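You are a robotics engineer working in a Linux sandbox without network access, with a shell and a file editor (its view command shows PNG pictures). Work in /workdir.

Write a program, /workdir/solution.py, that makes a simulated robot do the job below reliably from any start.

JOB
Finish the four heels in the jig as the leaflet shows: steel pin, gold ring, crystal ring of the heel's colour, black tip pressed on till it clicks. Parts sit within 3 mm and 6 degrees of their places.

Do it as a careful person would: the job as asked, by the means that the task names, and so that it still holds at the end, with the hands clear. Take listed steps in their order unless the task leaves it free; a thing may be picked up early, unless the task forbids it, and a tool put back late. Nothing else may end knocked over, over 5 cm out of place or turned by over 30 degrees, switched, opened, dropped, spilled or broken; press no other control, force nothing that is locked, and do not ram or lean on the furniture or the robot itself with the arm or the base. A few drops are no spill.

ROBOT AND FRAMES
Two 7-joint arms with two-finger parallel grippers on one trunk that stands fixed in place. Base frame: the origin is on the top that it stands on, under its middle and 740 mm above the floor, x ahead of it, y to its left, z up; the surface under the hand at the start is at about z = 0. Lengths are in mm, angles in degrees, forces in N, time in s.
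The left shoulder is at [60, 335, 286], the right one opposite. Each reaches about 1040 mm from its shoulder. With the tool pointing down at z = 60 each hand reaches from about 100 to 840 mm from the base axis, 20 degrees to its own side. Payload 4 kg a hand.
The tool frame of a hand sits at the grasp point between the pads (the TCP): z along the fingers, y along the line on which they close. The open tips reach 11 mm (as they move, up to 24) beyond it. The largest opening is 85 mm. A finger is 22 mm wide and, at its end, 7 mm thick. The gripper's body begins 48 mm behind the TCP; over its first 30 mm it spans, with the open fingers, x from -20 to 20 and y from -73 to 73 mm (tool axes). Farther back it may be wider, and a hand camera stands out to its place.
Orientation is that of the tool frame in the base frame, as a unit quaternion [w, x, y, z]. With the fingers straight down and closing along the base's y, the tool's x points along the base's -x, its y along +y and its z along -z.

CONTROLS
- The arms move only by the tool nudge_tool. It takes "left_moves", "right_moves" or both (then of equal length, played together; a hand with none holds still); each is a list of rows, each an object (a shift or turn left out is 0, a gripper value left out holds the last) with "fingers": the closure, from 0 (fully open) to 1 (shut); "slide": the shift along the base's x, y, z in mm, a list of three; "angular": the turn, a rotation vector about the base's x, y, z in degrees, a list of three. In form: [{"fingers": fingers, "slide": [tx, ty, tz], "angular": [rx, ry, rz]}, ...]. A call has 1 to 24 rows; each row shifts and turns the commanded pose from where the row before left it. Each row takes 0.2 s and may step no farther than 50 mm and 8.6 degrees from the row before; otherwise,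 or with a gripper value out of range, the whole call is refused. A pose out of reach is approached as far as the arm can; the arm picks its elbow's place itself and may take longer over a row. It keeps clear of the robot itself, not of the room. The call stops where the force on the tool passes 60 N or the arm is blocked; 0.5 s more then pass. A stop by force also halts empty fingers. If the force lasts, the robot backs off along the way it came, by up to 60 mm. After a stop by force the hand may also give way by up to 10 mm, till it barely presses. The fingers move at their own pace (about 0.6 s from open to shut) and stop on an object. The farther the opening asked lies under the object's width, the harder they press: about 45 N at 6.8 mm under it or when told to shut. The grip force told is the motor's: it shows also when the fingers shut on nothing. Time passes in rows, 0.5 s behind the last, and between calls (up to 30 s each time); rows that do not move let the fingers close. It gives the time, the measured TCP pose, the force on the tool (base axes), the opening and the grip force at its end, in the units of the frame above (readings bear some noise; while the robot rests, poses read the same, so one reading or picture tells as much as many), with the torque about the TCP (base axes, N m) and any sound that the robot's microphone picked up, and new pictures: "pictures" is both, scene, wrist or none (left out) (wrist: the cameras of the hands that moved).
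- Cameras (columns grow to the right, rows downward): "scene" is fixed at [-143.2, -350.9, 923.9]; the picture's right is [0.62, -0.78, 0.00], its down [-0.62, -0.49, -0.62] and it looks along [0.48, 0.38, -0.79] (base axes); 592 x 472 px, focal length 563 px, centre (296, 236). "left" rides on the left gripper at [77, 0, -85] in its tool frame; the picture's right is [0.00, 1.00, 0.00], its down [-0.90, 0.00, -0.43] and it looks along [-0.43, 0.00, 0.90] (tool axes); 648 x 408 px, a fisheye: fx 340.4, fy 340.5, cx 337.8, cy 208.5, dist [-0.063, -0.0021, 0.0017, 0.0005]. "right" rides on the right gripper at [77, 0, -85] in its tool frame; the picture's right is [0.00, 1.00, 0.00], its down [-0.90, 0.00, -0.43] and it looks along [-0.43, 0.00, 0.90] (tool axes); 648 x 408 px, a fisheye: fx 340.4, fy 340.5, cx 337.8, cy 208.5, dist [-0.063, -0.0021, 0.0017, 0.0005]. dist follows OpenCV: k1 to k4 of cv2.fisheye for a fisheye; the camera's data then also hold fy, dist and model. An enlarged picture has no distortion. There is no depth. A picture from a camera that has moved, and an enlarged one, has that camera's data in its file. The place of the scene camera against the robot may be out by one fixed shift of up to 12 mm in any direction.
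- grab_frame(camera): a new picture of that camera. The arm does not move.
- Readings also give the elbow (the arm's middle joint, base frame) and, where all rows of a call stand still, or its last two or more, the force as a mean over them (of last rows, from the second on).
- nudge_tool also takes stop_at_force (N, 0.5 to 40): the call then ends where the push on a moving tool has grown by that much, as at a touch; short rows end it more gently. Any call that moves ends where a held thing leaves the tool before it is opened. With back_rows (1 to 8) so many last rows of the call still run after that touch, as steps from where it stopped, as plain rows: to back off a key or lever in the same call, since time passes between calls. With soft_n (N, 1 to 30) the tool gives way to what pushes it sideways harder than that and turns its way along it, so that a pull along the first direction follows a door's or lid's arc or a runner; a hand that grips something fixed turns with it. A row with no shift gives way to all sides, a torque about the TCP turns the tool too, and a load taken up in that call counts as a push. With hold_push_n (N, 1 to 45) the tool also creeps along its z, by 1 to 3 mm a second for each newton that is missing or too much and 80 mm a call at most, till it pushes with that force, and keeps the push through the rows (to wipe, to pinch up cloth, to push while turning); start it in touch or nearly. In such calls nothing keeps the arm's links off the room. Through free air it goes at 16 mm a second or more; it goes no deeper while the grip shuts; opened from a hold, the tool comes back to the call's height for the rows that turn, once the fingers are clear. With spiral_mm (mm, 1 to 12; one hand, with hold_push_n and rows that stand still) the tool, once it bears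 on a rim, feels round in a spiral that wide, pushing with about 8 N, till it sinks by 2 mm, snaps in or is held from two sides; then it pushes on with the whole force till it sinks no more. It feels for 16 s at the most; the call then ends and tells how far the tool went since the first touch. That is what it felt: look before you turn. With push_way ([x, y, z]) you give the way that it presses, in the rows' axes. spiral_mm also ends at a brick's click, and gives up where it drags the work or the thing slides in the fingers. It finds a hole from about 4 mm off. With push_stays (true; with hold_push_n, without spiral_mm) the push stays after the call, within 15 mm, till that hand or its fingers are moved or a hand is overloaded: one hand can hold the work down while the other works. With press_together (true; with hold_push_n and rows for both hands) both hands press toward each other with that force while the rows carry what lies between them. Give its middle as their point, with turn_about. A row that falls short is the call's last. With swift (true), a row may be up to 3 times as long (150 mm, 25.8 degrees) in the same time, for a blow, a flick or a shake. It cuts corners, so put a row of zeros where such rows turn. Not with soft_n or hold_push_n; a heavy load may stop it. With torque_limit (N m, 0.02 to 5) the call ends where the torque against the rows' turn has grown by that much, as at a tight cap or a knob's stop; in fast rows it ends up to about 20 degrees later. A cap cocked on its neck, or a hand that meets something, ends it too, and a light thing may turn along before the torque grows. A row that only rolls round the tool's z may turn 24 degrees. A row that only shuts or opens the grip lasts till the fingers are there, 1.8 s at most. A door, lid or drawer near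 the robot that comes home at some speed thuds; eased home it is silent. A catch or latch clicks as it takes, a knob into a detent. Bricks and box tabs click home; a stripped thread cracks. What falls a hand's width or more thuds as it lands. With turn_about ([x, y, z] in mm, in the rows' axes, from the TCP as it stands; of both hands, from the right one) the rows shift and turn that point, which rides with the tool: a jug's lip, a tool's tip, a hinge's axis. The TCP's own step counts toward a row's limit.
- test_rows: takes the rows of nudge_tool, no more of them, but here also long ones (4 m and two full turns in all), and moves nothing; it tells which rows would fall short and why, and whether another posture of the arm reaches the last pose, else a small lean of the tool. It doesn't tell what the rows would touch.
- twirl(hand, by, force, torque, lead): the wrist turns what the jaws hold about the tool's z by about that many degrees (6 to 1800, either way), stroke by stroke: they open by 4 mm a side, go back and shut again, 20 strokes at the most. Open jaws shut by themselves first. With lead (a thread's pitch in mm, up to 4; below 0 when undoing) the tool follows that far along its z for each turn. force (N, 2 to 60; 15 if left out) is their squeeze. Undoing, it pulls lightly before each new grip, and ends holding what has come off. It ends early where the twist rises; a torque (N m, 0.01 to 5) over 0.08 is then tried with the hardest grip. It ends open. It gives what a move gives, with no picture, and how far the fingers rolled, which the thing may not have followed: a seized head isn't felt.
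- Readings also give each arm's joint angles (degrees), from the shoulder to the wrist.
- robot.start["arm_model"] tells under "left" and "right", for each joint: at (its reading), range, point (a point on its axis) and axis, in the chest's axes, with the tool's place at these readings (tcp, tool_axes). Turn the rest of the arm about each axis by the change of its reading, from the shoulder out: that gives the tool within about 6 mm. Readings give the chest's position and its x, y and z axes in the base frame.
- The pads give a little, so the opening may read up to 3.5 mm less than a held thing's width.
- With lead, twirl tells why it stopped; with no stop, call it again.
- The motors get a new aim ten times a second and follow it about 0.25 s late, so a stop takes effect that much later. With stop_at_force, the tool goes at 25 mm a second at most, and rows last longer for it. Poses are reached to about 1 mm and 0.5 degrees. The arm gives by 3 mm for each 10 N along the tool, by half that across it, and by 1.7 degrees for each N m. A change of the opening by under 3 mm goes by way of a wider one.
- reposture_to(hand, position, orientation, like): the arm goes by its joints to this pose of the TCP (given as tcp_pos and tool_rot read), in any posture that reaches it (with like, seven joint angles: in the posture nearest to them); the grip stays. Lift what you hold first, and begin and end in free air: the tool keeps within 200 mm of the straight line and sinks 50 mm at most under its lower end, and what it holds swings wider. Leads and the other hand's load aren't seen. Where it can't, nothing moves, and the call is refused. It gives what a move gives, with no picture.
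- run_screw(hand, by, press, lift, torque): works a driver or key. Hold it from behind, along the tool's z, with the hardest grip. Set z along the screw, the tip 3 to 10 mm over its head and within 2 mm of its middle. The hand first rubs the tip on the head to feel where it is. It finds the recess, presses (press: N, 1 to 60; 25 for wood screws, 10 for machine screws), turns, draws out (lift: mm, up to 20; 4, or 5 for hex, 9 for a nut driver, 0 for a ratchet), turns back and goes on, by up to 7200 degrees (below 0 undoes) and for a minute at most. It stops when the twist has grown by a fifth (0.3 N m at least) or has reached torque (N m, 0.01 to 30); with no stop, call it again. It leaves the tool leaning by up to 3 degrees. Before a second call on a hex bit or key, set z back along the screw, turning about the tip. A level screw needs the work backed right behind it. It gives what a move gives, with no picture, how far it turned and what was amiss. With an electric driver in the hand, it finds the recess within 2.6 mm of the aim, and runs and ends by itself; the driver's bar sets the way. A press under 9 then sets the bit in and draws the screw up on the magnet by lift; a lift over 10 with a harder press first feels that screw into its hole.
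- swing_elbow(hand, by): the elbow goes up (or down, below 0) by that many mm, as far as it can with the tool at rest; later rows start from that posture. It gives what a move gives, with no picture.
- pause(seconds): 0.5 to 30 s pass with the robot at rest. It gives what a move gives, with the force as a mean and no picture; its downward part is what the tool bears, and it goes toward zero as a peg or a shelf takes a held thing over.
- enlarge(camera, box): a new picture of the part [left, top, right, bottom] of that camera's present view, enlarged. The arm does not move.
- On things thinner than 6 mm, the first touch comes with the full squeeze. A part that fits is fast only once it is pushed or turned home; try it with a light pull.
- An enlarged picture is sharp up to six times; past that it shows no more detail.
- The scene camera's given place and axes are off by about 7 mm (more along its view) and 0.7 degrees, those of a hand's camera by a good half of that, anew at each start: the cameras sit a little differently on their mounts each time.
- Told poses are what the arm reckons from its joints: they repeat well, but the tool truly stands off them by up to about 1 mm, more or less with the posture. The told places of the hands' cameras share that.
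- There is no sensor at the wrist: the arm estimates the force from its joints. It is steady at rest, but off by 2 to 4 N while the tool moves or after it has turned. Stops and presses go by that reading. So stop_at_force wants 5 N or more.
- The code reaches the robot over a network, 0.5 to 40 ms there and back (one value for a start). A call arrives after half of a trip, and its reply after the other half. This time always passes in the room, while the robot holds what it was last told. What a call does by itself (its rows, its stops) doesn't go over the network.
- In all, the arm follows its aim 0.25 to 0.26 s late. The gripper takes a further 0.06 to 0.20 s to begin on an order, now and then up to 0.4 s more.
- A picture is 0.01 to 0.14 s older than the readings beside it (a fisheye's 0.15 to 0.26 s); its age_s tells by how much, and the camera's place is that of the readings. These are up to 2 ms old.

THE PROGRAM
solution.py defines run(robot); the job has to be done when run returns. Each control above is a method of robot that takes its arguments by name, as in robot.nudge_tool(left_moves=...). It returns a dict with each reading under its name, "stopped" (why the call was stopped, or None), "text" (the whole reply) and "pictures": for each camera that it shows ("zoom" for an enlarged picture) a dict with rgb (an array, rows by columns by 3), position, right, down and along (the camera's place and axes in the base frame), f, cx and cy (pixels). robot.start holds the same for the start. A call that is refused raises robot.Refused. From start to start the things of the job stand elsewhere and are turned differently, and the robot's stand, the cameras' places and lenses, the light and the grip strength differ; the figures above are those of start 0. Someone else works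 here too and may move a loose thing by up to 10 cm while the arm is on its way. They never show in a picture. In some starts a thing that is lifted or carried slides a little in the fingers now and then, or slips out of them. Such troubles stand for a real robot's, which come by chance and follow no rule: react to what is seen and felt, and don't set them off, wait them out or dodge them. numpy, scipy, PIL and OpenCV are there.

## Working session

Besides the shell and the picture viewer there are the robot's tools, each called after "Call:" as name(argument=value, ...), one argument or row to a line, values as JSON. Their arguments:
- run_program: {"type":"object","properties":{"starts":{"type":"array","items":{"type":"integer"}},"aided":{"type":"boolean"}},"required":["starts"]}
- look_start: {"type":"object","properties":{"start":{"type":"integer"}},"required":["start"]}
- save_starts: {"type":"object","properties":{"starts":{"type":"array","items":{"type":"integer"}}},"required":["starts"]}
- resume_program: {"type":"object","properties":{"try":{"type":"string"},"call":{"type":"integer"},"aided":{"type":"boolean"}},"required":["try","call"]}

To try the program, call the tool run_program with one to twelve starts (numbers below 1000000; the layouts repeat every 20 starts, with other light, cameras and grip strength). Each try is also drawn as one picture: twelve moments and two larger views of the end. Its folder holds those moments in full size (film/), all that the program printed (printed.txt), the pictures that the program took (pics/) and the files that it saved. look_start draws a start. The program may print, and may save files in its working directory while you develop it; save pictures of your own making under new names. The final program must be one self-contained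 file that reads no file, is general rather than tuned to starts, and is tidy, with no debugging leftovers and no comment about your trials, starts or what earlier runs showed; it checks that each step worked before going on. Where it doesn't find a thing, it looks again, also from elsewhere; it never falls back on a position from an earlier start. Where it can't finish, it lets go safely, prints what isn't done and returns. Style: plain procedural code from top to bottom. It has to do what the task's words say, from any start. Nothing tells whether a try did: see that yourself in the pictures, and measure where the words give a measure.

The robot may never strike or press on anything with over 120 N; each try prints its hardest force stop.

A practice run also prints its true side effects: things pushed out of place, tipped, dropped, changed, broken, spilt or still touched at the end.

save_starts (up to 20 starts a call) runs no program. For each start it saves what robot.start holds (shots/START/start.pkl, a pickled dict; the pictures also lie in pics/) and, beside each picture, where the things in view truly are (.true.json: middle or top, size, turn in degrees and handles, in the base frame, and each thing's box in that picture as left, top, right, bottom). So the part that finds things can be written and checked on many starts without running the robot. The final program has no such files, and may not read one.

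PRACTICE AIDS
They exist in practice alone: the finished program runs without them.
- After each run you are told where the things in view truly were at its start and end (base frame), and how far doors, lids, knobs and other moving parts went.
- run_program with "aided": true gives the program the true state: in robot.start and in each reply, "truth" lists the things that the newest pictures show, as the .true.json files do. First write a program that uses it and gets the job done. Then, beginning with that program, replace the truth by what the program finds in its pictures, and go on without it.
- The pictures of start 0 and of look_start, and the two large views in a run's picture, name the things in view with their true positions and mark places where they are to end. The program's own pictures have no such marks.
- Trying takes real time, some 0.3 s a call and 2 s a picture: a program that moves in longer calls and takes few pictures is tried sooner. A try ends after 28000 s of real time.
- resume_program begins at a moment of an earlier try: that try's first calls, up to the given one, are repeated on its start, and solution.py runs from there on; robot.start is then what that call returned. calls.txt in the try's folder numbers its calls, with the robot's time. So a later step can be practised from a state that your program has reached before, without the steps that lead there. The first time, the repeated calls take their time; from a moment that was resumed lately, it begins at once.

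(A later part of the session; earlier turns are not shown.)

View /workdir/pics/m1.png

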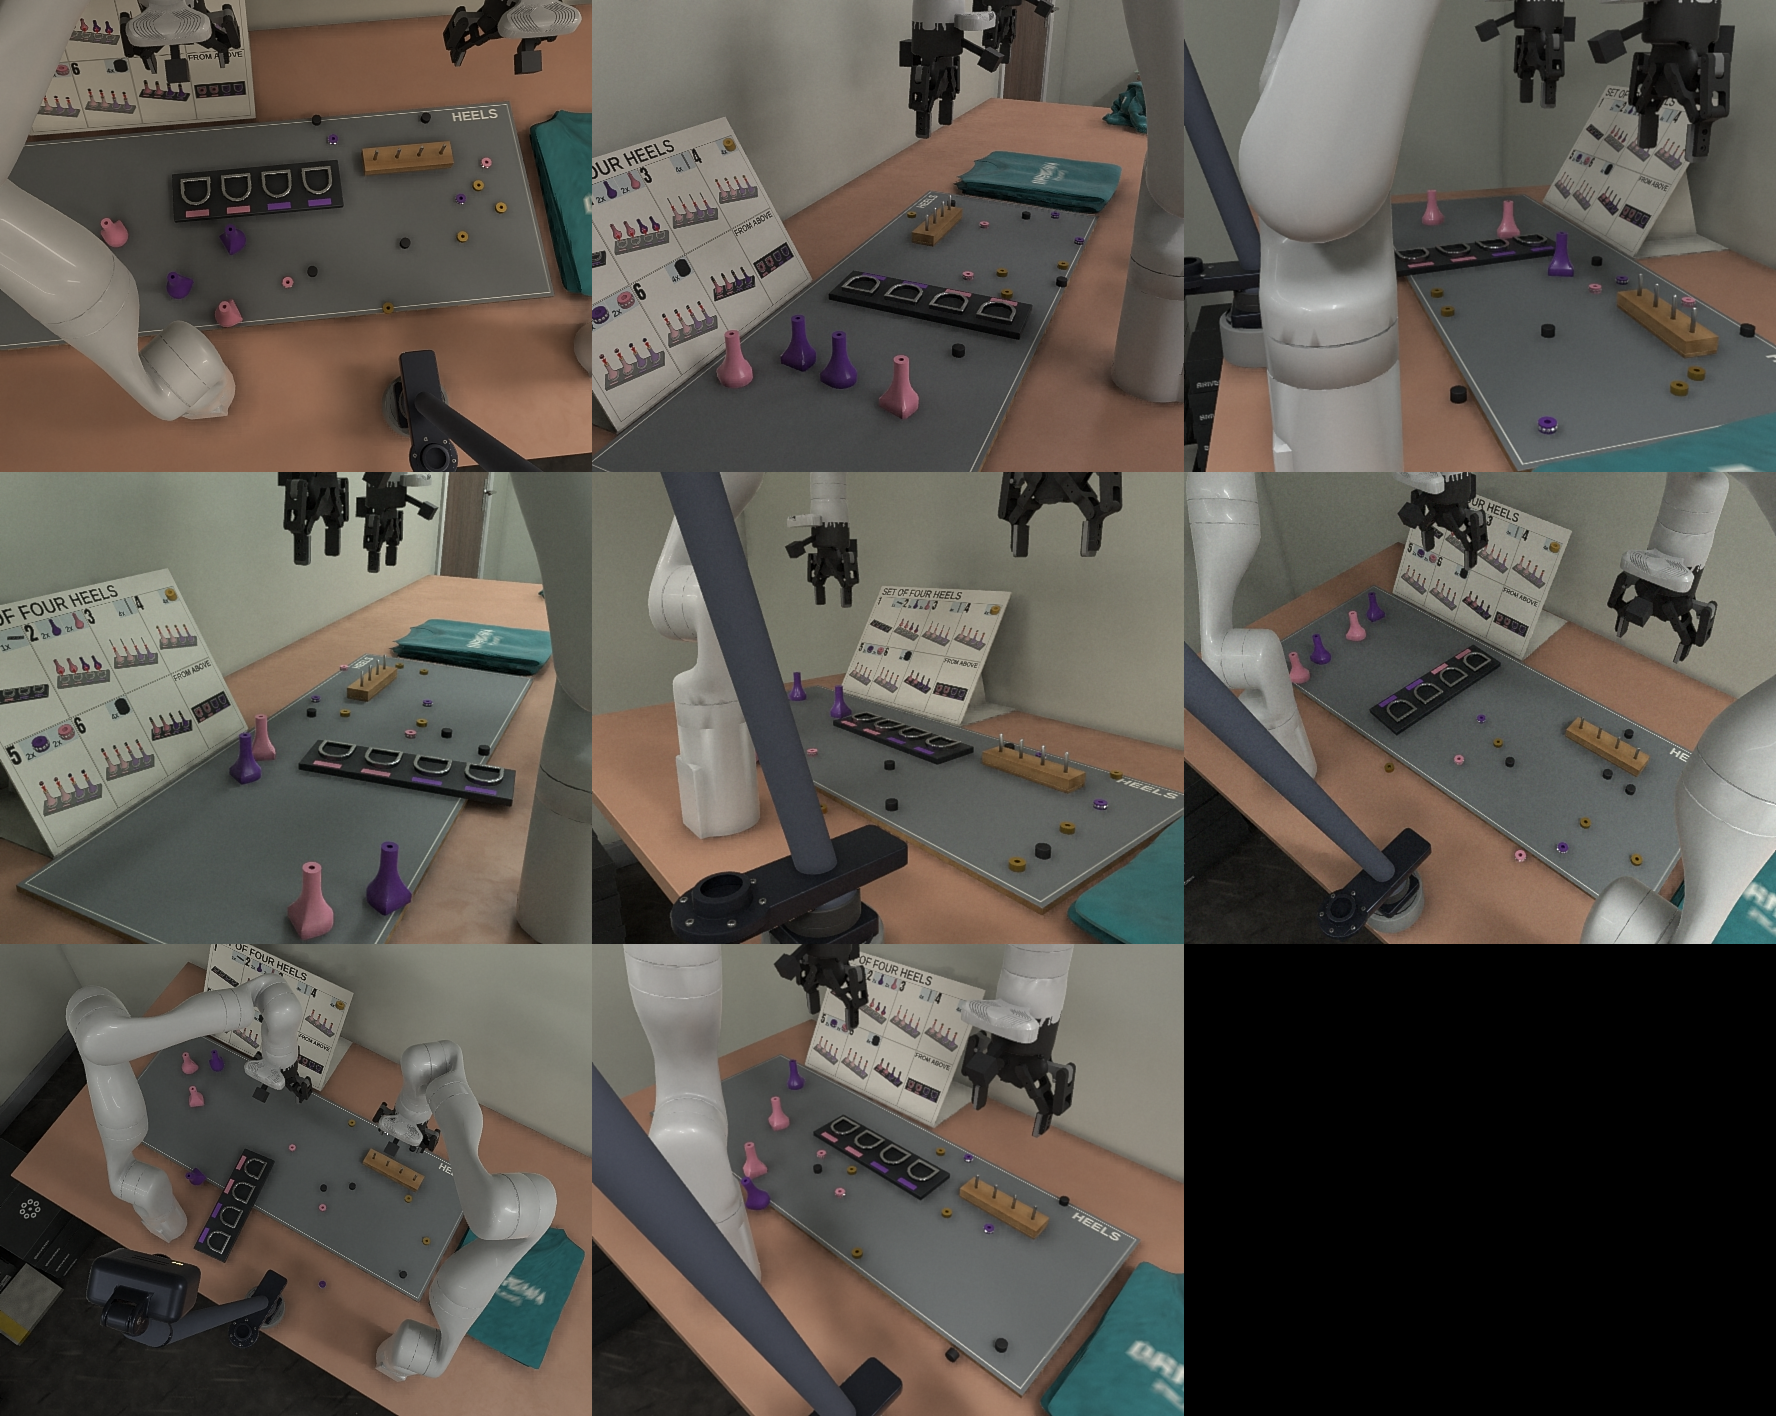

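```bash
mkdir -p /workdir/dev; cd /workdir; cat > dev/base0.py <<'EOF'
import numpy as np, cv2, pickle, time
from scipy.spatial.transform import Rotation as Rot
S={}
def pose(h):
    r=S['r']; q=r[h+'_tool_rot']
    return np.array(r[h+'_tcp_pos'],float), Rot.from_quat([q[1],q[2],q[3],q[0]]).as_matrix()
def down(yaw=0,pitch=0):
    return Rot.from_euler('z',yaw,degrees=True).as_matrix()@np.diag([-1.,1,-1])@Rot.from_euler('y',pitch,degrees=True).as_matrix()
def move(h,p,R=None,fingers=None,step=45,astep=8,**kw):
    p0,R0=pose(h)
    if R is None: R=R0
    d=np.array(p,float)-p0; rv=Rot.from_matrix(R@R0.T).as_rotvec(degrees=True)
    n=max(1,int(np.ceil(max(np.linalg.norm(d)/step,np.linalg.norm(rv)/astep))))
    rows=[{'slide':(d/n).tolist(),'angular':(rv/n).tolist()} for i in range(n)]
    if fingers is not None:
        for r in rows: r['fingers']=fingers
    while rows:
        S['r']=S['robot'].nudge_tool(**{h+'_moves':rows[:24]},**kw); rows=rows[24:]
        if S['r']['stopped']: print('STOP',S['r']['stopped']); break
    return S['r']
def look(h,target,dist,yaw=0,pitch=25.4):
    R=down(yaw,pitch)
    al=R@np.array([-0.429,0,0.903])
    cam=np.array(target)-al*dist
    move(h,cam-R@np.array([77,0,-85.]),R)
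def save(name,p):
    cv2.imwrite(name+'.png',p['rgb'][:,:,::-1])
EOF
cat dev/base0.py > solution.py; cat >> solution.py <<'EOF'
def run(robot):
    S['robot']=robot; S['r']=robot.start
    print(robot.start['truth'])
    def z(h,name,w=80):
        t=time.time()
        r=robot.enlarge(camera=h,box=[338-w,208-w*3//4,338+w,208+w*3//4])
        p=r['pictures']['zoom']; print(name,time.time()-t,r['text'],{a:(b if a!='rgb' else b.shape) for a,b in p.items()}, r.get('truth')); save(name,p)
    look('left',[680,310,130],330,0,-25)
    print(S['r']['text'])
    z('left','leaflet',220)
    r=robot.enlarge(camera='left',box=[338,208,560,370]); save('l1',r['pictures']['zoom'])
    r=robot.enlarge(camera='left',box=[118,208,338,370]); save('l2',r['pictures']['zoom'])
    r=robot.enlarge(camera='left',box=[338,50,560,208]); save('l3',r['pictures']['zoom'])
    r=robot.enlarge(camera='left',box=[118,50,338,208]); save('l4',r['pictures']['zoom'])
    look('left',[445,140,20],200); z('left','jig',150)
    look('left',[410,386,40],200); z('left','heel_top',60)
    look('left',[410,386,40],200,0,-25); z('left','heel_side',90)
    move('left',[400,330,300],down())
    look('right',[480,-185,40],190,0,-25); z('right','pins',90)
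    look('right',[480,-185,40],190); z('right','pins_top',90)
    look('right',[320,60,13],180); z('right','rings_top',140)
    look('right',[320,60,13],180,30,-15); z('right','rings_side',140)
EOF
```

```text
(no output)
```

Call:
run_program(
  starts=[0],
  aided=true,
)

```text
start 0: the program ran to its end; ended at 20 s after 21 calls; force stops 0; side effects: none; picture: runs/003_start0/film.png
truly, at the start (base frame, mm): heel jig middle [445.0, 70.0, 19.0], turned -90.0 degrees; pink heel middle [410.0, 386.0, 42.0], turned -148.0 degrees; steel heel pin middle [480.0, -145.0, 39.0], turned -90.0 degrees; gold ring middle [271.0, 147.0, 13.0], turned -165.0 degrees; pink crystal ring middle [191.0, 149.0, 4.0], turned -154.0 degrees; pink heel middle [316.0, 456.0, 42.0], turned -8.0 degrees; steel heel pin middle [480.0, -185.0, 39.0], turned -90.0 degrees; gold ring middle [251.0, -312.0, 13.0], turned 54.0 degrees; pink crystal ring middle [303.0, 53.0, 13.0], turned 151.0 degrees; purple heel middle [545.0, 297.0, 42.0], turned 180.0 degrees; steel heel pin middle [480.0, -225.0, 39.0], turned -90.0 degrees; gold ring middle [356.0, 85.0, 13.0], turned -70.0 degrees; purple crystal ring middle [306.0, -3.0, 13.0], turned 75.0 degrees; purple heel middle [272.0, 236.0, 42.0], turned -114.0 degrees; steel heel pin middle [480.0, -265.0, 39.0], turned -90.0 degrees; gold ring middle [208.0, -148.0, 13.0], turned 89.0 degrees
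truly, at the end (base frame, mm): heel jig middle [445.0, 70.0, 19.0], turned -90.0 degrees; pink heel middle [410.0, 386.0, 42.0], turned -148.0 degrees; steel heel pin middle [480.0, -145.0, 39.0], turned -90.0 degrees; gold ring middle [271.0, 147.0, 13.0], turned -165.0 degrees; pink crystal ring middle [191.0, 149.0, 4.0], turned -154.0 degrees; pink heel middle [316.0, 456.0, 42.0], turned -8.0 degrees; steel heel pin middle [480.0, -185.0, 39.0], turned -90.0 degrees; gold ring middle [251.0, -312.0, 13.0], turned 54.0 degrees; pink crystal ring middle [303.0, 53.0, 13.0], turned 151.0 degrees; purple heel middle [545.0, 297.0, 42.0], turned 180.0 degrees; steel heel pin middle [480.0, -225.0, 39.0], turned -90.0 degrees; gold ring middle [356.0, 85.0, 13.0], turned -70.0 degrees; purple crystal ring middle [306.0, -3.0, 13.0], turned 75.0 degrees; purple heel middle [272.0, 236.0, 42.0], turned -114.0 degrees; steel heel pin middle [480.0, -265.0, 39.0], turned -90.0 degrees; gold ring middle [208.0, -148.0, 13.0], turned 89.0 degrees
an f, cx and cy of its own {'position': array([ 2.190e+02, -2.000e-01,  1.499e+02]), 'right': array([-5.063e-01,  8.624e-01,  1.000e-04]), 'down': array([0.6567, 0.3854, 0.6483]), 'along': array([ 0.559 ,  0.3283, -0.7614]), 'f': 702.1, 'cx': 323.2, 'cy': 325.1, 'age_s': 0.22, 'rgb': (648, 648, 3)} [{'name': 'heel jig', 'centre': [445.0, 70.0, 19.0], 'size': [300.0, 90.0, 20.0], 'yaw': -90.0, 'tilt': 0, 'foot_top_z': [9.0, 29.0]}, {'name': 'pink heel', 'centre': [410.0, 386.0, 42.0], 'size': [40.0, 40.0, 65.0], 'yaw': -148.0, 'tilt': 0, 'foot_top_z': [9.0, 74.0]}, {'name': 'steel heel pin', 'centre': [480.0, -145.0, 39.0], 'size': [6.0, 6.0, 47.0], 'yaw': -90.0, 'tilt': 0, 'foot_top_z': [15.0, 62.0]}, {'name': 'gold ring', 'centre':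 [271.0, 147.0, 13.0], 'size': [18.0, 18.0, 8.0], 'yaw': -165.0, 'tilt': 0, 'foot_top_z': [9.0, 17.0]}, {'name': 'pink crystal ring', 'centre': [191.0, 149.0, 4.0], 'size': [20.0, 20.0, 8.0], 'yaw': -154.0, 'tilt': 0, 'foot_top_z': [0.0, 8.0]}, {'name': 'pink heel', 'centre': [316.0, 456.0, 42.0], 'size': [40.0, 40.0, 65.0], 'yaw': -8.0, 'tilt': 0, 'foot_top_z': [9.0, 74.0]}, {'name': 'steel heel pin', 'centre': [480.0, -185.0, 39.0], 'size': [6.0, 6.0, 47.0], 'yaw': -90.0, 'tilt': 0, 'foot_top_z': [15.0, 62.0]}, {'name': 'gold ring', 'centre': [251.0, -312.0, 13.0], 'size': [18.0, 18.0, 8.0], 'yaw': 54.0, 'tilt': 0, 'foot_top_z': [9.0, 17.0]}, {'name': 'pink crystal ring', 'centre': [303.0, 53.0, 13.0], 'size': [20.0, 20.0, 8.0], 'yaw': 151.0, 'tilt': 0, 'foot_top_z': [9.0, 17.0]}, {'name': 'purple heel', 'centre': [545.0, 297.0, 42.0], 'size': [40.0, 40.0, 65.0], 'yaw': 180.0, 'tilt': 0, 'foot_top_z': [9.0, 74.0]}, {'name': 'steel heel pin', 'centre': [480.0, -225.0, 39.0], 'size': [6.0, 6.0, 47.0], 'yaw': -90.0, 'tilt': 0, 'foot_top_z': [15.0, 62.0]}, {'name': 'gold ring', 'centre': [356.0, 85.0, 13.0], 'size': [18.0, 18.0, 8.0], 'yaw': -70.0, 'tilt': 0, 'foot_top_z': [9.0, 17.0]}, {'name': 'purple crystal ring', 'centre': [306.0, -3.0, 13.0], 'size': [20.0, 20.0, 8.0], 'yaw': 75.0, 'tilt': 0, 'foot_top_z': [9.0, 17.0]}, {'name': 'purple heel', 'centre': [272.0, 236.0, 42.0], 'size': [40.0, 40.0, 65.0], 'yaw': -114.0, 'tilt': 0, 'foot_top_z': [9.0, 74.0]}, {'name': 'steel heel pin', 'centre': [480.0, -265.0, 39.0], 'size': [6.0, 6.0, 47.0], 'yaw': -90.0, 'tilt': 0, 'foot_top_z': [15.0, 62.0]}, {'name': 'gold ring', 'centre': [208.0, -148.0, 13.0], 'size': [18.0, 18.0, 8.0], 'yaw': 89.0, 'tilt': 0, 'foot_top_z': [9.0, 17.0]}]
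```

```bash
cd /workdir/runs/003_start0; ls . pics film; cat calls.txt | cut -c1-200; cut -c1-600 printed.txt | head -40; python3 -c "
import cv2,numpy as np
L=lambda n:cv2.resize(cv2.imread(n+'.png'),(648,648))
cv2.imwrite('../../pics/m1.png',np.vstack([np.hstack([L(n)[::-1,::-1] for n in r]) for r in [['l1','l2'],['l3','l4']]]))
cv2.imwrite('../../pics/m2.png',np.vstack([np.hstack([L(n)[::-1,::-1] for n in r]) for r in [['jig','heel_top','heel_side'],['pins','rings_top','rings_side']]]))
"
```

```text
.:
calls.txt
film
film.png
heel_side.png
heel_top.png
jig.png
l1.png
l2.png
l3.png
l4.png
leaflet.png
pics
pins.png
pins_top.png
printed.txt
rings_side.png
rings_top.png
solution.py

film:
00_0s.png
01_0s.png
02_6s.png
03_6s.png
04_6s.png
05_11s.png
06_11s.png
07_18s.png
08_18s.png
09_18s.png
10_20s.png
11_20s.png

pics:
000_left.json
000_left.png
000_right.json
000_right.png
000_scene.json
000_scene.png
002_zoom.json
002_zoom.png
003_zoom.json
003_zoom.png
004_zoom.json
004_zoom.png
005_zoom.json
005_zoom.png
006_zoom.json
006_zoom.png
008_zoom.json
008_zoom.png
011_zoom.json
011_zoom.png
013_zoom.json
013_zoom.png
017_zoom.json
017_zoom.png
019_zoom.json
019_zoom.png
022_zoom.json
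022_zoom.png
024_zoom.json
024_zoom.png
1 1.4 s nudge_tool
2 1.4 s enlarge
3 1.4 s enlarge
4 1.5 s enlarge
5 1.5 s enlarge
6 1.6 s enlarge
7 3.5 s nudge_tool
8 3.5 s enlarge
9 6.0 s nudge_tool
10 6.0 s enlarge
11 8.9 s nudge_tool
12 8.9 s enlarge
13 11.2 s nudge_tool
14 13.4 s nudge_tool
15 13.4 s enlarge
16 16.0 s nudge_tool
17 16.0 s enlarge
18 17.9 s nudge_tool
19 17.9 s enlarge
20 19.9 s nudge_tool
21 19.9 s enlarge
[{'name': 'heel jig', 'centre': [445.0, 70.0, 19.0], 'size': [300.0, 90.0, 20.0], 'yaw': -90.0, 'tilt': 0, 'foot_top_z': [9.0, 29.0]}, {'name': 'pink heel', 'centre': [410.0, 386.0, 42.0], 'size': [40.0, 40.0, 65.0], 'yaw': -148.0, 'tilt': 0, 'foot_top_z': [9.0, 74.0]}, {'name': 'steel heel pin', 'centre': [480.0, -145.0, 39.0], 'size': [6.0, 6.0, 47.0], 'yaw': -90.0, 'tilt': 0, 'foot_top_z': [15.0, 62.0]}, {'name': 'gold ring', 'centre': [271.0, 147.0, 13.0], 'size': [18.0, 18.0, 8.0], 'yaw': -165.0, 'tilt': 0, 'foot_top_z': [9.0, 17.0]}, {'name': 'pink crystal ring', 'centre': [191.0, 149.0,
time: 1.4
left_tcp_pos: [531.3, 310.0, 295.6]
left_tool_rot: [0.216, -0.001, 0.976, -0.002]
left_wrist_force: [-0.2, -1.9, 1.9]
left_ft_torque: [0.33, 0.08, 0.21]
left_grip_width: 85.1
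left_grasp_force: 0.1
left_joint angles: [-13.0, 8.2, -18.3, 105.9, 6.5, 41.6, 171.5]
left_elbow: [116.0, 349.1, 702.9]
right_tcp_pos: [428.1, -167.7, 278.2]
right_tool_rot: [0.003, -0.002, 1.0, 0.0]
right_wrist_force: [0.6, 0.4, -0.1]
right_ft_torque: [-0.03, 0.17, 0.06]
right_grip_width: 85.1
right_grasp_force: 0.1
right_joint angles: [-9.1, 19.9, -44.8, 94.1, 14.8, 71.9, 141.7]
right_elbow: [196.0, -358.9, 682.9]
left joints allow a turn about the tool's z of: [10.0, -360.0]
chest position: [-0.0, -0.0, 285.8]
chest axes: [[1.0, 0.0, 0.0], [0.0, 1.0, 0.0], [0.0, 0.0, 1.0]]
leaflet 1.4076311588287354 1.05 times; it has an f, cx and cy of its own {'position': array([426.4, 310.4, 340.7]), 'right': array([-0.0016,  1.    , -0.0032]), 'down': array([0.6388, 0.0035, 0.7693]), 'along': array([ 0.7693, -0.0008, -0.6388]), 'f': 358.2, 'cx': 323.4, 'cy': 324.9, 'age_s': 0.201, 'rgb': (648, 648, 3)} [{'name': 'heel jig', 'centre': [445.0, 70.0, 19.0], 'size': [300.0, 90.0, 20.0], 'yaw': -90.0, 'tilt': 0, 'foot_top_z': [9.0, 29.0]}, {'name': 'pink heel', 'centre': [410.0, 386.0, 42.0], 'size': [40.0, 40.0, 65.0], 'yaw': -148.0, 'tilt': 0, 'foot_top_z': [9.0, 74.0]}, {'name
jig 1.324615240097046 1.89 times; it has an f, cx and cy of its own {'position': array([445.4, 139.5, 219.8]), 'right': array([0.0025, 1.    , 0.0045]), 'down': array([ 1.    , -0.0025,  0.0034]), 'along': array([ 0.0034,  0.0045, -1.    ]), 'f': 643.2, 'cx': 323.4, 'cy': 325.1, 'age_s': 0.192, 'rgb': (648, 648, 3)} [{'name': 'heel jig', 'centre': [445.0, 70.0, 19.0], 'size': [300.0, 90.0, 20.0], 'yaw': -90.0, 'tilt': 0, 'foot_top_z': [9.0, 29.0]}, {'name': 'pink heel', 'centre': [410.0, 386.0, 42.0], 'size': [40.0, 40.0, 65.0], 'yaw': -148.0, 'tilt': 0, 'foot_top_z': [9.0, 74.0]}, {'name': 's
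heel_top 1.5877532958984375 5.29 times; it has an f, cx and cy of its own {'position': array([411.6, 387.2, 240.5]), 'right': array([ 0.0021,  1.    , -0.005 ]), 'down': array([ 1.    , -0.0022, -0.0031]), 'along': array([-0.0031, -0.005 , -1.    ]), 'f': 1801.7, 'cx': 322.6, 'cy': 326.7, 'age_s': 0.18, 'rgb': (648, 648, 3)} [{'name': 'heel jig', 'centre': [445.0, 70.0, 19.0], 'size': [300.0, 90.0, 20.0], 'yaw': -90.0, 'tilt': 0, 'foot_top_z': [9.0, 29.0]}, {'name': 'pink heel', 'centre': [410.0, 386.0, 42.0], 'size': [40.0, 40.0, 65.0], 'yaw': -148.0, 'tilt': 0, 'foot_top_z': [9.0, 74.0]}, {'
heel_side 1.2260236740112305 3.44 times; it has an f, cx and cy of its own {'position': array([266.1, 386.8, 174.9]), 'right': array([-4.2e-03,  1.0e+00,  4.0e-04]), 'down': array([0.6836, 0.0026, 0.7298]), 'along': array([ 0.7298,  0.0033, -0.6836]), 'f': 1172.5, 'cx': 323.0, 'cy': 325.7, 'age_s': 0.181, 'rgb': (648, 648, 3)} [{'name': 'heel jig', 'centre': [445.0, 70.0, 19.0], 'size': [300.0, 90.0, 20.0], 'yaw': -90.0, 'tilt': 0, 'foot_top_z': [9.0, 29.0]}, {'name': 'pink heel', 'centre': [410.0, 386.0, 42.0], 'size': [40.0, 40.0, 65.0], 'yaw': -148.0, 'tilt': 0, 'foot_top_z': [9.0, 74.0]}, 
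pins 1.2281825542449951 3.44 times; it has an f, cx and cy of its own {'position': array([ 334.3, -185.3,  161.5]), 'right': array([1.3e-03, 1.0e+00, 1.0e-04]), 'down': array([ 0.6404, -0.0009,  0.7681]), 'along': array([ 0.7681, -0.0009, -0.6404]), 'f': 1172.5, 'cx': 323.0, 'cy': 325.7, 'age_s': 0.244, 'rgb': (648, 648, 3)} [{'name': 'heel jig', 'centre': [445.0, 70.0, 19.0], 'size': [300.0, 90.0, 20.0], 'yaw': -90.0, 'tilt': 0, 'foot_top_z': [9.0, 29.0]}, {'name': 'pink heel', 'centre': [410.0, 386.0, 42.0], 'size': [40.0, 40.0, 65.0], 'yaw': -148.0, 'tilt': 0, 'foot_top_z': [9.0, 74.0]}, {'
pins_top 1.1799421310424805 3.44 times; it has an f, cx and cy of its own {'position': array([ 479.4, -185.8,  228.9]), 'right': array([-0.0019,  1.    ,  0.0032]), 'down': array([ 1.0e+00,  1.9e-03, -6.0e-04]), 'along': array([-6.0e-04,  3.2e-03, -1.0e+00]), 'f': 1172.5, 'cx': 323.0, 'cy': 325.7, 'age_s': 0.24, 'rgb': (648, 648, 3)} [{'name': 'heel jig', 'centre': [445.0, 70.0, 19.0], 'size': [300.0, 90.0, 20.0], 'yaw': -90.0, 'tilt': 0, 'foot_top_z': [9.0, 29.0]}, {'name': 'pink heel', 'centre': [410.0, 386.0, 42.0], 'size': [40.0, 40.0, 65.0], 'yaw': -148.0, 'tilt': 0, 'foot_top_z': [9.0, 7
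rings_top 1.5333178043365479 2.06 times; it has an f, cx and cy of its own {'position': array([320. ,  61.5, 193.1]), 'right': array([-0.001 ,  1.    , -0.0068]), 'down': array([1.    , 0.001 , 0.0015]), 'along': array([ 0.0016, -0.0068, -1.    ]), 'f': 702.1, 'cx': 323.2, 'cy': 325.1, 'age_s': 0.23, 'rgb': (648, 648, 3)} [{'name': 'heel jig', 'centre': [445.0, 70.0, 19.0], 'size': [300.0, 90.0, 20.0], 'yaw': -90.0, 'tilt': 0, 'foot_top_z': [9.0, 29.0]}, {'name': 'pink heel', 'centre': [410.0, 386.0, 42.0], 'size': [40.0, 40.0, 65.0], 'yaw': -148.0, 'tilt': 0, 'foot_top_z': [9.0, 74.0]}, {'nam
rings_side 1.2821123600006104 2.06 times; it has an f, cx and cy of its own {'position': array([ 2.190e+02, -2.000e-01,  1.499e+02]), 'right': array([-5.063e-01,  8.624e-01,  1.000e-04]), 'down': array([0.6567, 0.3854, 0.6483]), 'along': array([ 0.559 ,  0.3283, -0.7614]), 'f': 702.1, 'cx': 323.2, 'cy': 325.1, 'age_s': 0.22, 'rgb': (648, 648, 3)} [{'name': 'heel jig', 'centre': [445.0, 70.0, 19.0], 'size': [300.0, 90.0, 20.0], 'yaw': -90.0, 'tilt': 0, 'foot_top_z': [9.0, 29.0]}, {'name': 'pink heel', 'centre': [410.0, 386.0, 42.0], 'size': [40.0, 40.0, 65.0], 'yaw': -148.0, 'tilt': 0, 'foot_to
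```

View /workdir/pics/m1.png

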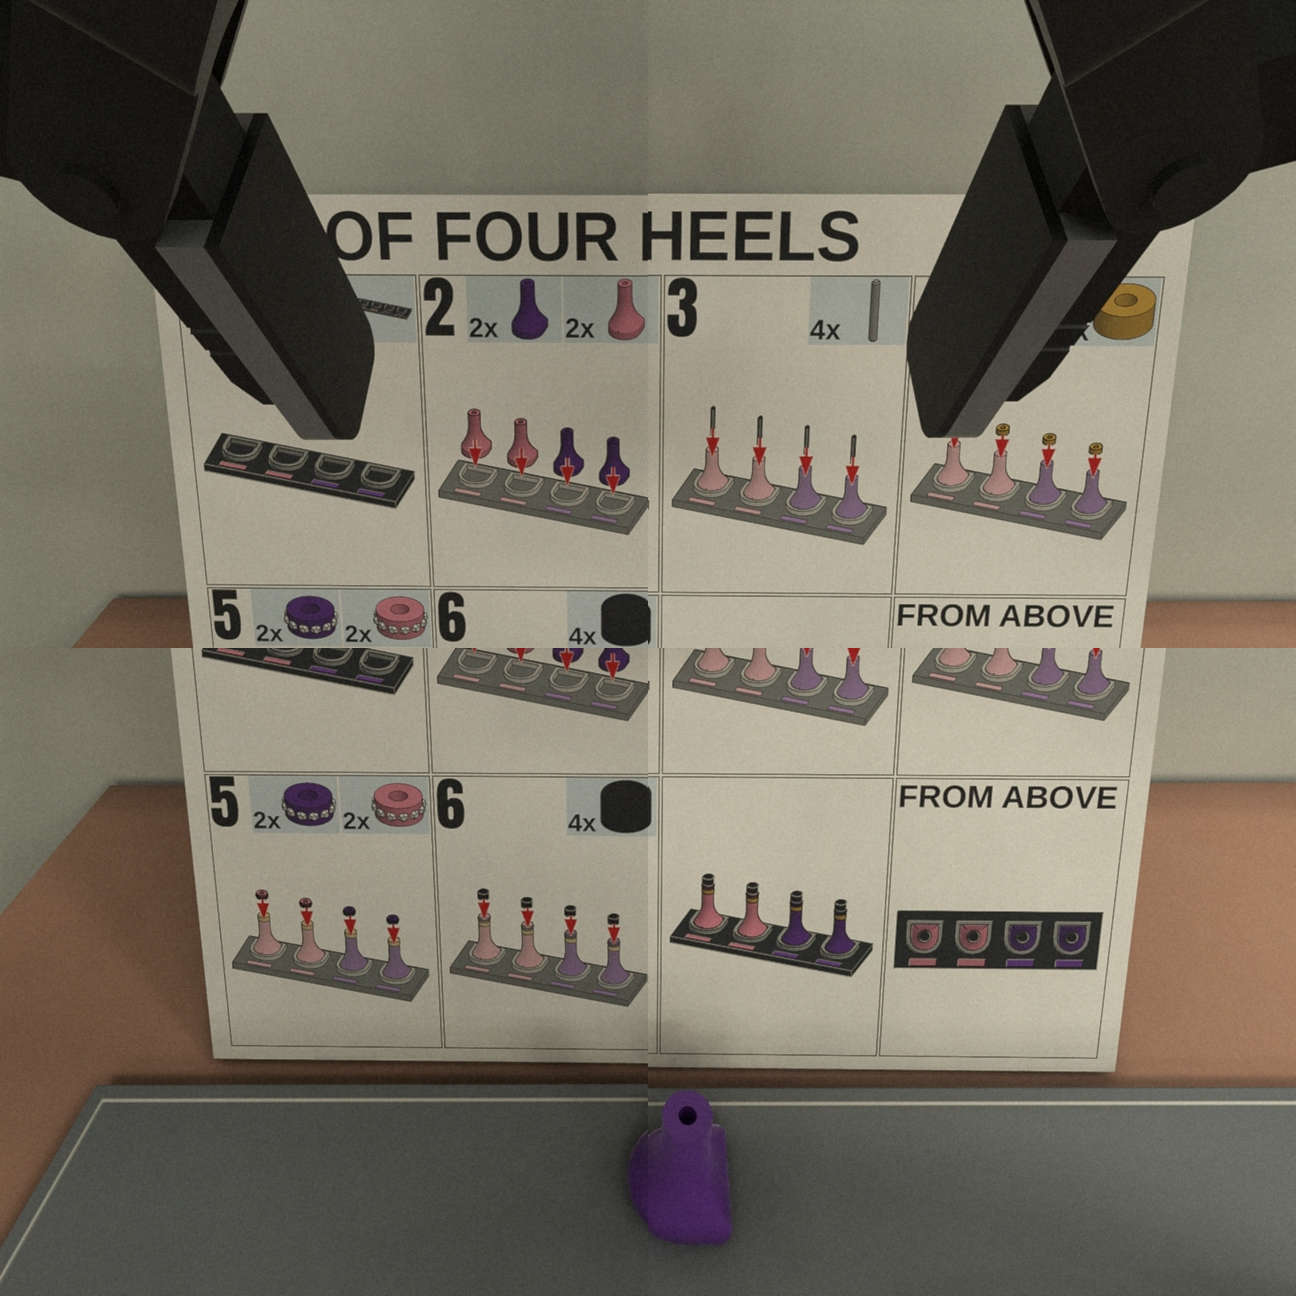

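View /workdir/pics/m2.png

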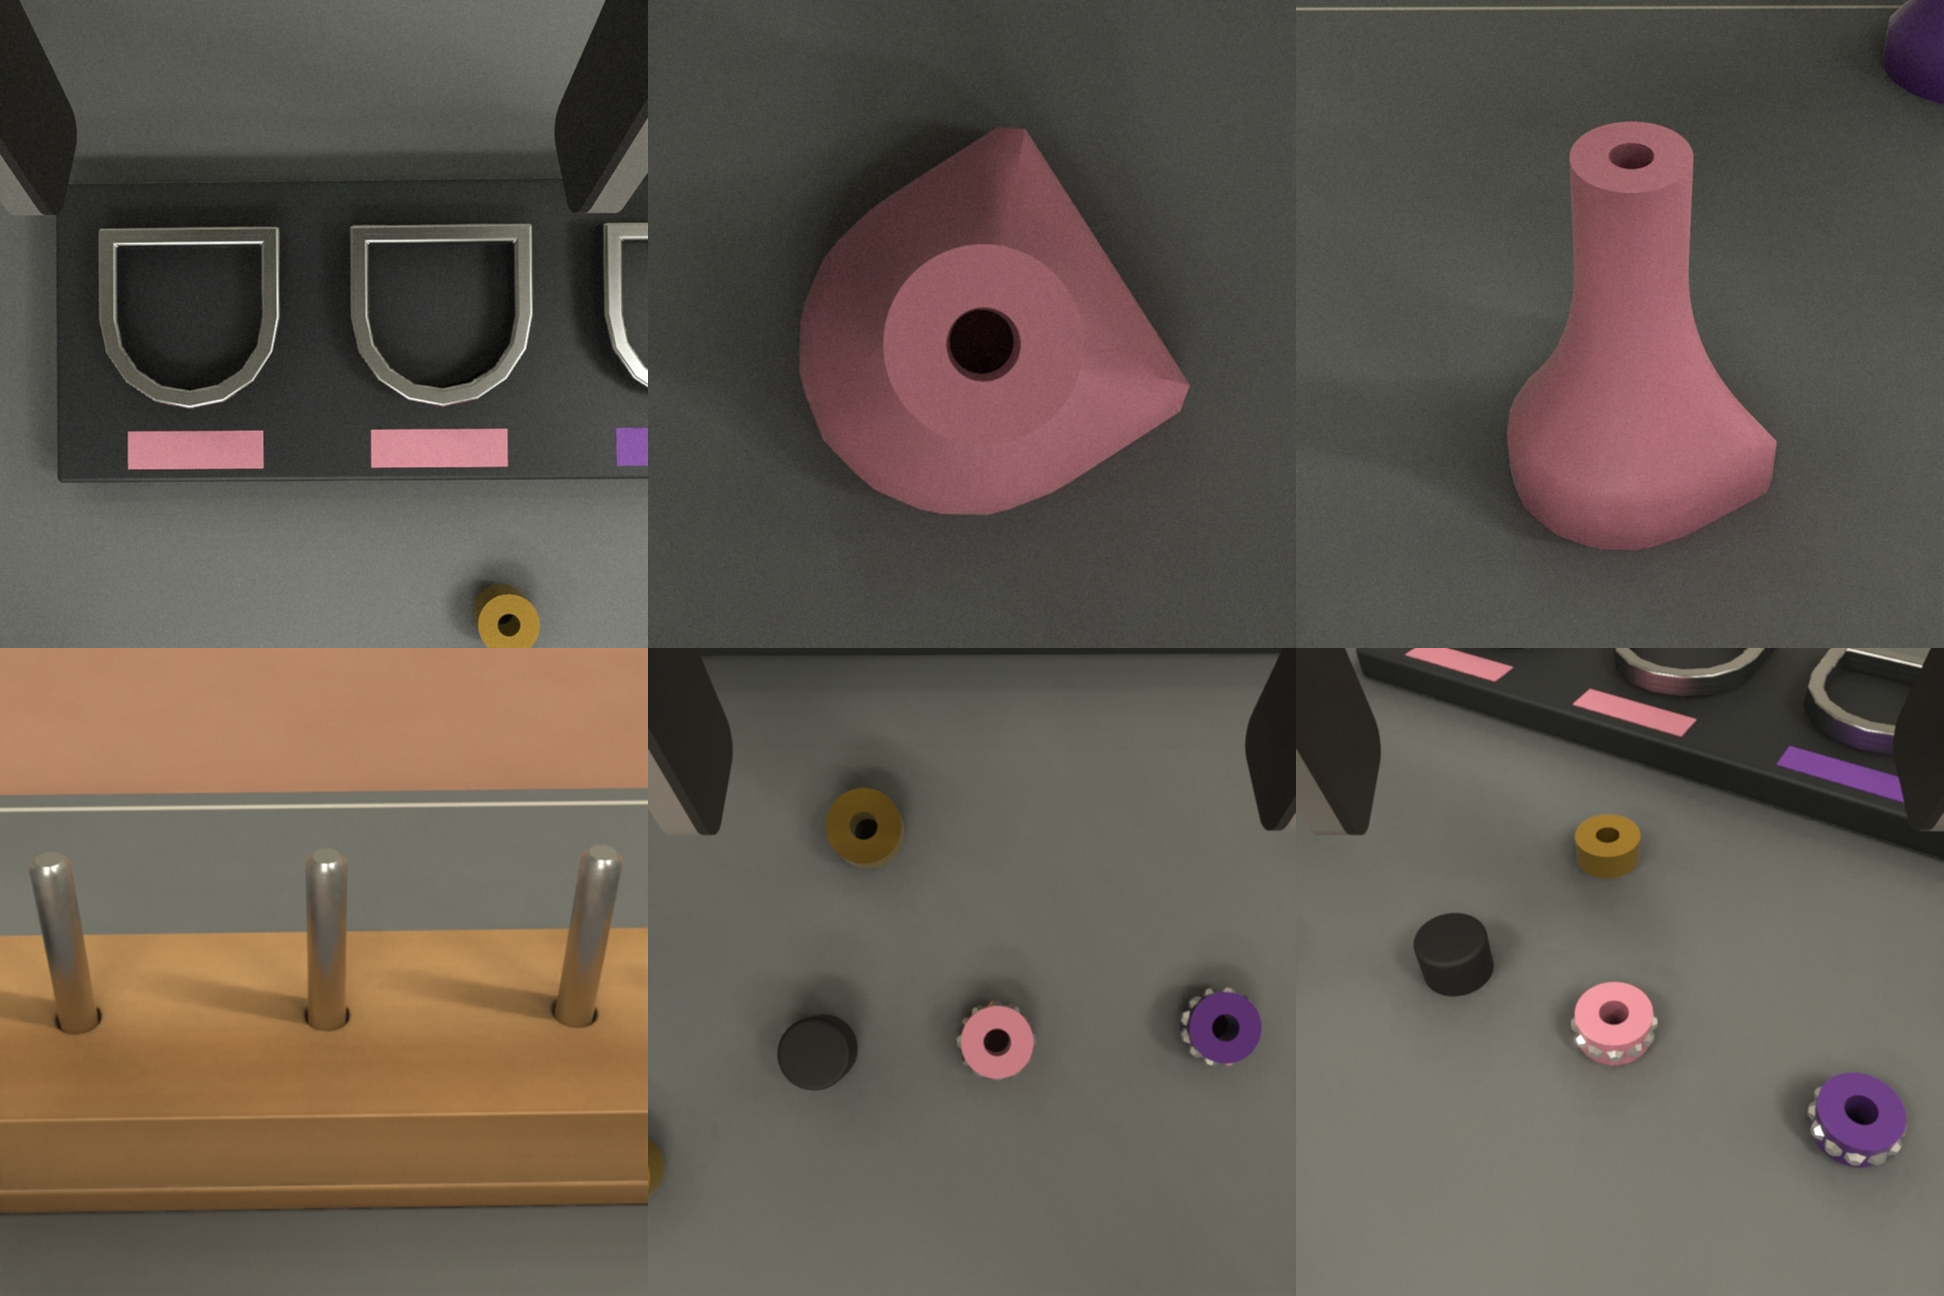

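```bash
cd /workdir; python3 -c "
import pickle,numpy as np,cv2
np.set_printoptions(precision=4,suppress=True,linewidth=200)
from scipy.spatial.transform import Rotation as Rot
for i in range(5):
    s=pickle.load(open(f'shots/{i}/start.pkl','rb'))
    for h in ['left','right']:
        q=s[h+'_tool_rot'];R=Rot.from_quat(q[1:]+q[:1]).as_matrix();p=s['pictures'][h]
        print(i,h,R.T@(p['position']-s[h+'_tcp_pos']),R.T@p['right'],R.T@p['along'],p['f'],p['cx'],s[h+'_joint angles'])
ims=[cv2.imread(f'/workdir/shots/{i}/pics/000_{h}.png') for i in range(1,7) for h in ['left','right']]
cv2.imwrite('/workdir/pics/m1.png',cv2.resize(np.vstack([np.hstack(ims[r*3:r*3+3]) for r in range(4)]),None,fx=.75,fy=.75,interpolation=cv2.INTER_AREA))
"
cat dev/base0.py > solution.py; cat >> solution.py <<'EOF'
def run(robot):
    np.set_printoptions(precision=2,suppress=True,linewidth=200)
    S['robot']=robot; S['r']=robot.start
    h='left'
    def nd(rows,**kw):
        p0,R0=pose(h); t=time.time(); t0=S['r']['time']
        S['r']=r=robot.nudge_tool(**{h+'_moves':rows},**kw)
        p,R=pose(h)
        d=sum(np.array(x.get('slide',[0,0,0]),float) for x in rows)
        print('cmd',d,'got',p-p0,'rot',Rot.from_matrix(R@R0.T).as_rotvec(degrees=True),'F',r[h+'_wrist_force'],'dt %.2f real %.2f'%(r['time']-t0,time.time()-t),r['stopped'])
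    move(h,[440,140,160],down()); print(pose(h)[0],Rot.from_matrix(pose(h)[1]@down().T).as_rotvec(degrees=True))
    for i in range(3): nd([{}])
    for d in [[.3,0,0]]*4+[[-.3,0,0]]*4+[[0,.3,0]]*3+[[0,-.3,0]]*3+[[0,0,-5]]*4+[[0,0,20],[1,0,0],[0,1,0],[-1,0,0],[0,-1,0],[40,0,0],[-40,0,0],[0,40,0],[0,-40,0]]:
        nd([{'slide':d}])
    nd([{}]*3)
    nd([{'slide':[0,0,-2]}]*10,stop_at_force=5)
    nd([{'slide':[0,0,20]}],stop_at_force=5)
    nd([{}]*20)
    print(robot.test_rows(left_moves=[{'slide':[-300,200,-100]},{'slide':[300,-200,100],'angular':[0,0,90]},{'angular':[0,0,-180]},{'angular':[0,0,-150]}]))
    print(robot.test_rows(left_moves=[{'slide':[0,0,-10]}]))
    print(robot.test_rows(left_moves=[{'slide':[-369,-50,0]},{'slide':[0,0,-140]}]))
    print(S['r'].keys())
    print('.'*3000)
EOF
```

```text
0 left [ 76.3   0.4 -85.1] [0.0019 1.     0.0003] [-0.4291  0.0004  0.9032] 340.4 337.8 [3.8, 13.6, -25.0, 85.4, 5.7, 82.3, 151.1]
0 right [ 76.895   -0.0914 -84.5629] [0.001  1.     0.0007] [-0.4278 -0.0002  0.9039] 340.4 337.8 [-9.1, 19.9, -44.7, 94.1, 14.8, 71.9, 141.7]
1 left [ 77.3  -0.9 -85.1] [ 0.0006  1.     -0.0011] [-0.4307  0.0012  0.9024] 340.4 337.8 [-26.6, 20.0, 19.9, 77.7, -6.7, 83.4, -133.8]
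1 right [ 76.7684   0.0684 -84.1467] [-0.0003  1.     -0.    ] [-0.4314 -0.0001  0.9022] 340.4 337.8 [52.3, 25.1, 3.2, 65.6, -1.5, 89.3, 130.6]
2 left [ 77.4   0.6 -85.1] [ 0.0004  1.     -0.0008] [-0.43    0.0009  0.9028] 340.4 337.8 [28.8, 23.5, 64.6, 99.5, -22.4, 71.3, -138.7]
2 right [ 76.5991  -0.6218 -84.2991] [ 0.0015  1.     -0.0016] [-0.4293  0.0021  0.9032] 340.4 337.8 [47.0, 20.5, 1.0, 76.5, -0.3, 83.1, 133.9]
3 left [ 76.4     -0.03   -85.0002] [0.0011 1.     0.0027] [-0.4294 -0.002   0.9031] 340.4 337.8 [-27.2, 19.3, 16.5, 85.8, -5.5, 75.7, -135.8]
3 right [ 77.    0.3 -84.5] [0.0012 1.     0.0014] [-0.4288 -0.0008  0.9034] 340.4 337.8 [52.7, 27.5, 0.4, 66.1, -0.2, 86.4, 127.7]
4 left [ 77.5002  -0.045  -85.2   ] [-0.0006  1.     -0.0008] [-0.4302  0.0004  0.9027] 340.4 337.8 [5.2, 11.2, 29.8, 89.8, -5.6, 80.5, -155.0]
4 right [ 76.5996   0.2532 -84.6   ] [-0.0008  1.     -0.0014] [-0.4306  0.0009  0.9026] 340.4 337.8 [47.5, 25.7, -1.6, 84.2, 0.7, 70.2, 130.8]
```

Call:
run_program(
  starts=[0],
  aided=true,
)

```text
start 0: the program ran to its end; ended at 32 s after 38 calls; force stops 0; side effects: none; picture: runs/004_start0/film.png
truly, at the start (base frame, mm): heel jig middle [445.0, 70.0, 19.0], turned -90.0 degrees; pink heel middle [410.0, 386.0, 42.0], turned -148.0 degrees; steel heel pin middle [480.0, -145.0, 39.0], turned -90.0 degrees; gold ring middle [271.0, 147.0, 13.0], turned -165.0 degrees; pink crystal ring middle [191.0, 149.0, 4.0], turned -154.0 degrees; pink heel middle [316.0, 456.0, 42.0], turned -8.0 degrees; steel heel pin middle [480.0, -185.0, 39.0], turned -90.0 degrees; gold ring middle [251.0, -312.0, 13.0], turned 54.0 degrees; pink crystal ring middle [303.0, 53.0, 13.0], turned 151.0 degrees; purple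 heel middle [545.0, 297.0, 42.0], turned 180.0 degrees; steel heel pin middle [480.0, -225.0, 39.0], turned -90.0 degrees; gold ring middle [356.0, 85.0, 13.0], turned -70.0 degrees; purple crystal ring middle [306.0, -3.0, 13.0], turned 75.0 degrees; purple heel middle [272.0, 236.0, 42.0], turned -114.0 degrees; steel heel pin middle [480.0, -265.0, 39.0], turned -90.0 degrees; gold ring middle [208.0, -148.0, 13.0], turned 89.0 degrees
truly, at the end (base frame, mm): heel jig middle [445.0, 70.0, 19.0], turned -90.0 degrees; pink heel middle [410.0, 386.0, 42.0], turned -148.0 degrees; steel heel pin middle [480.0, -145.0, 39.0], turned -90.0 degrees; gold ring middle [271.0, 147.0, 13.0], turned -165.0 degrees; pink crystal ring middle [191.0, 149.0, 4.0], turned -154.0 degrees; pink heel middle [316.0, 456.0, 42.0], turned -8.0 degrees; steel heel pin middle [480.0, -185.0, 39.0], turned -90.0 degrees; gold ring middle [251.0, -312.0, 13.0], turned 54.0 degrees; pink crystal ring middle [303.0, 53.0, 13.0], turned 151.0 degrees; purple heel middle [545.0, 297.0, 42.0], turned 180.0 degrees; steel heel pin middle [480.0, -225.0, 39.0], turned -90.0 degrees; gold ring middle [356.0, 85.0, 13.0], turned -70.0 degrees; purple crystal ring middle [306.0, -3.0, 13.0], turned 75.0 degrees; purple heel middle [272.0, 236.0, 42.0], turned -114.0 degrees; steel heel pin middle [480.0, -265.0, 39.0], turned -90.0 degrees; gold ring middle [208.0, -148.0, 13.0], turned 89.0 degrees
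................................................................................................................................................................................................................................................................................................................................................................................................................................................................................................................................................................................................................................................................................................................................................................................................................................................................................................................................................................................................................................................................................................................................................................................................................................................................................................................................................................................................................................................................................................................................................................................................................................................................................................................................................................................................................................................................................................................................................................................................................................................................................................................................................................................................................................................................................................................................................................................................................................................................................................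...................................................................................................
```

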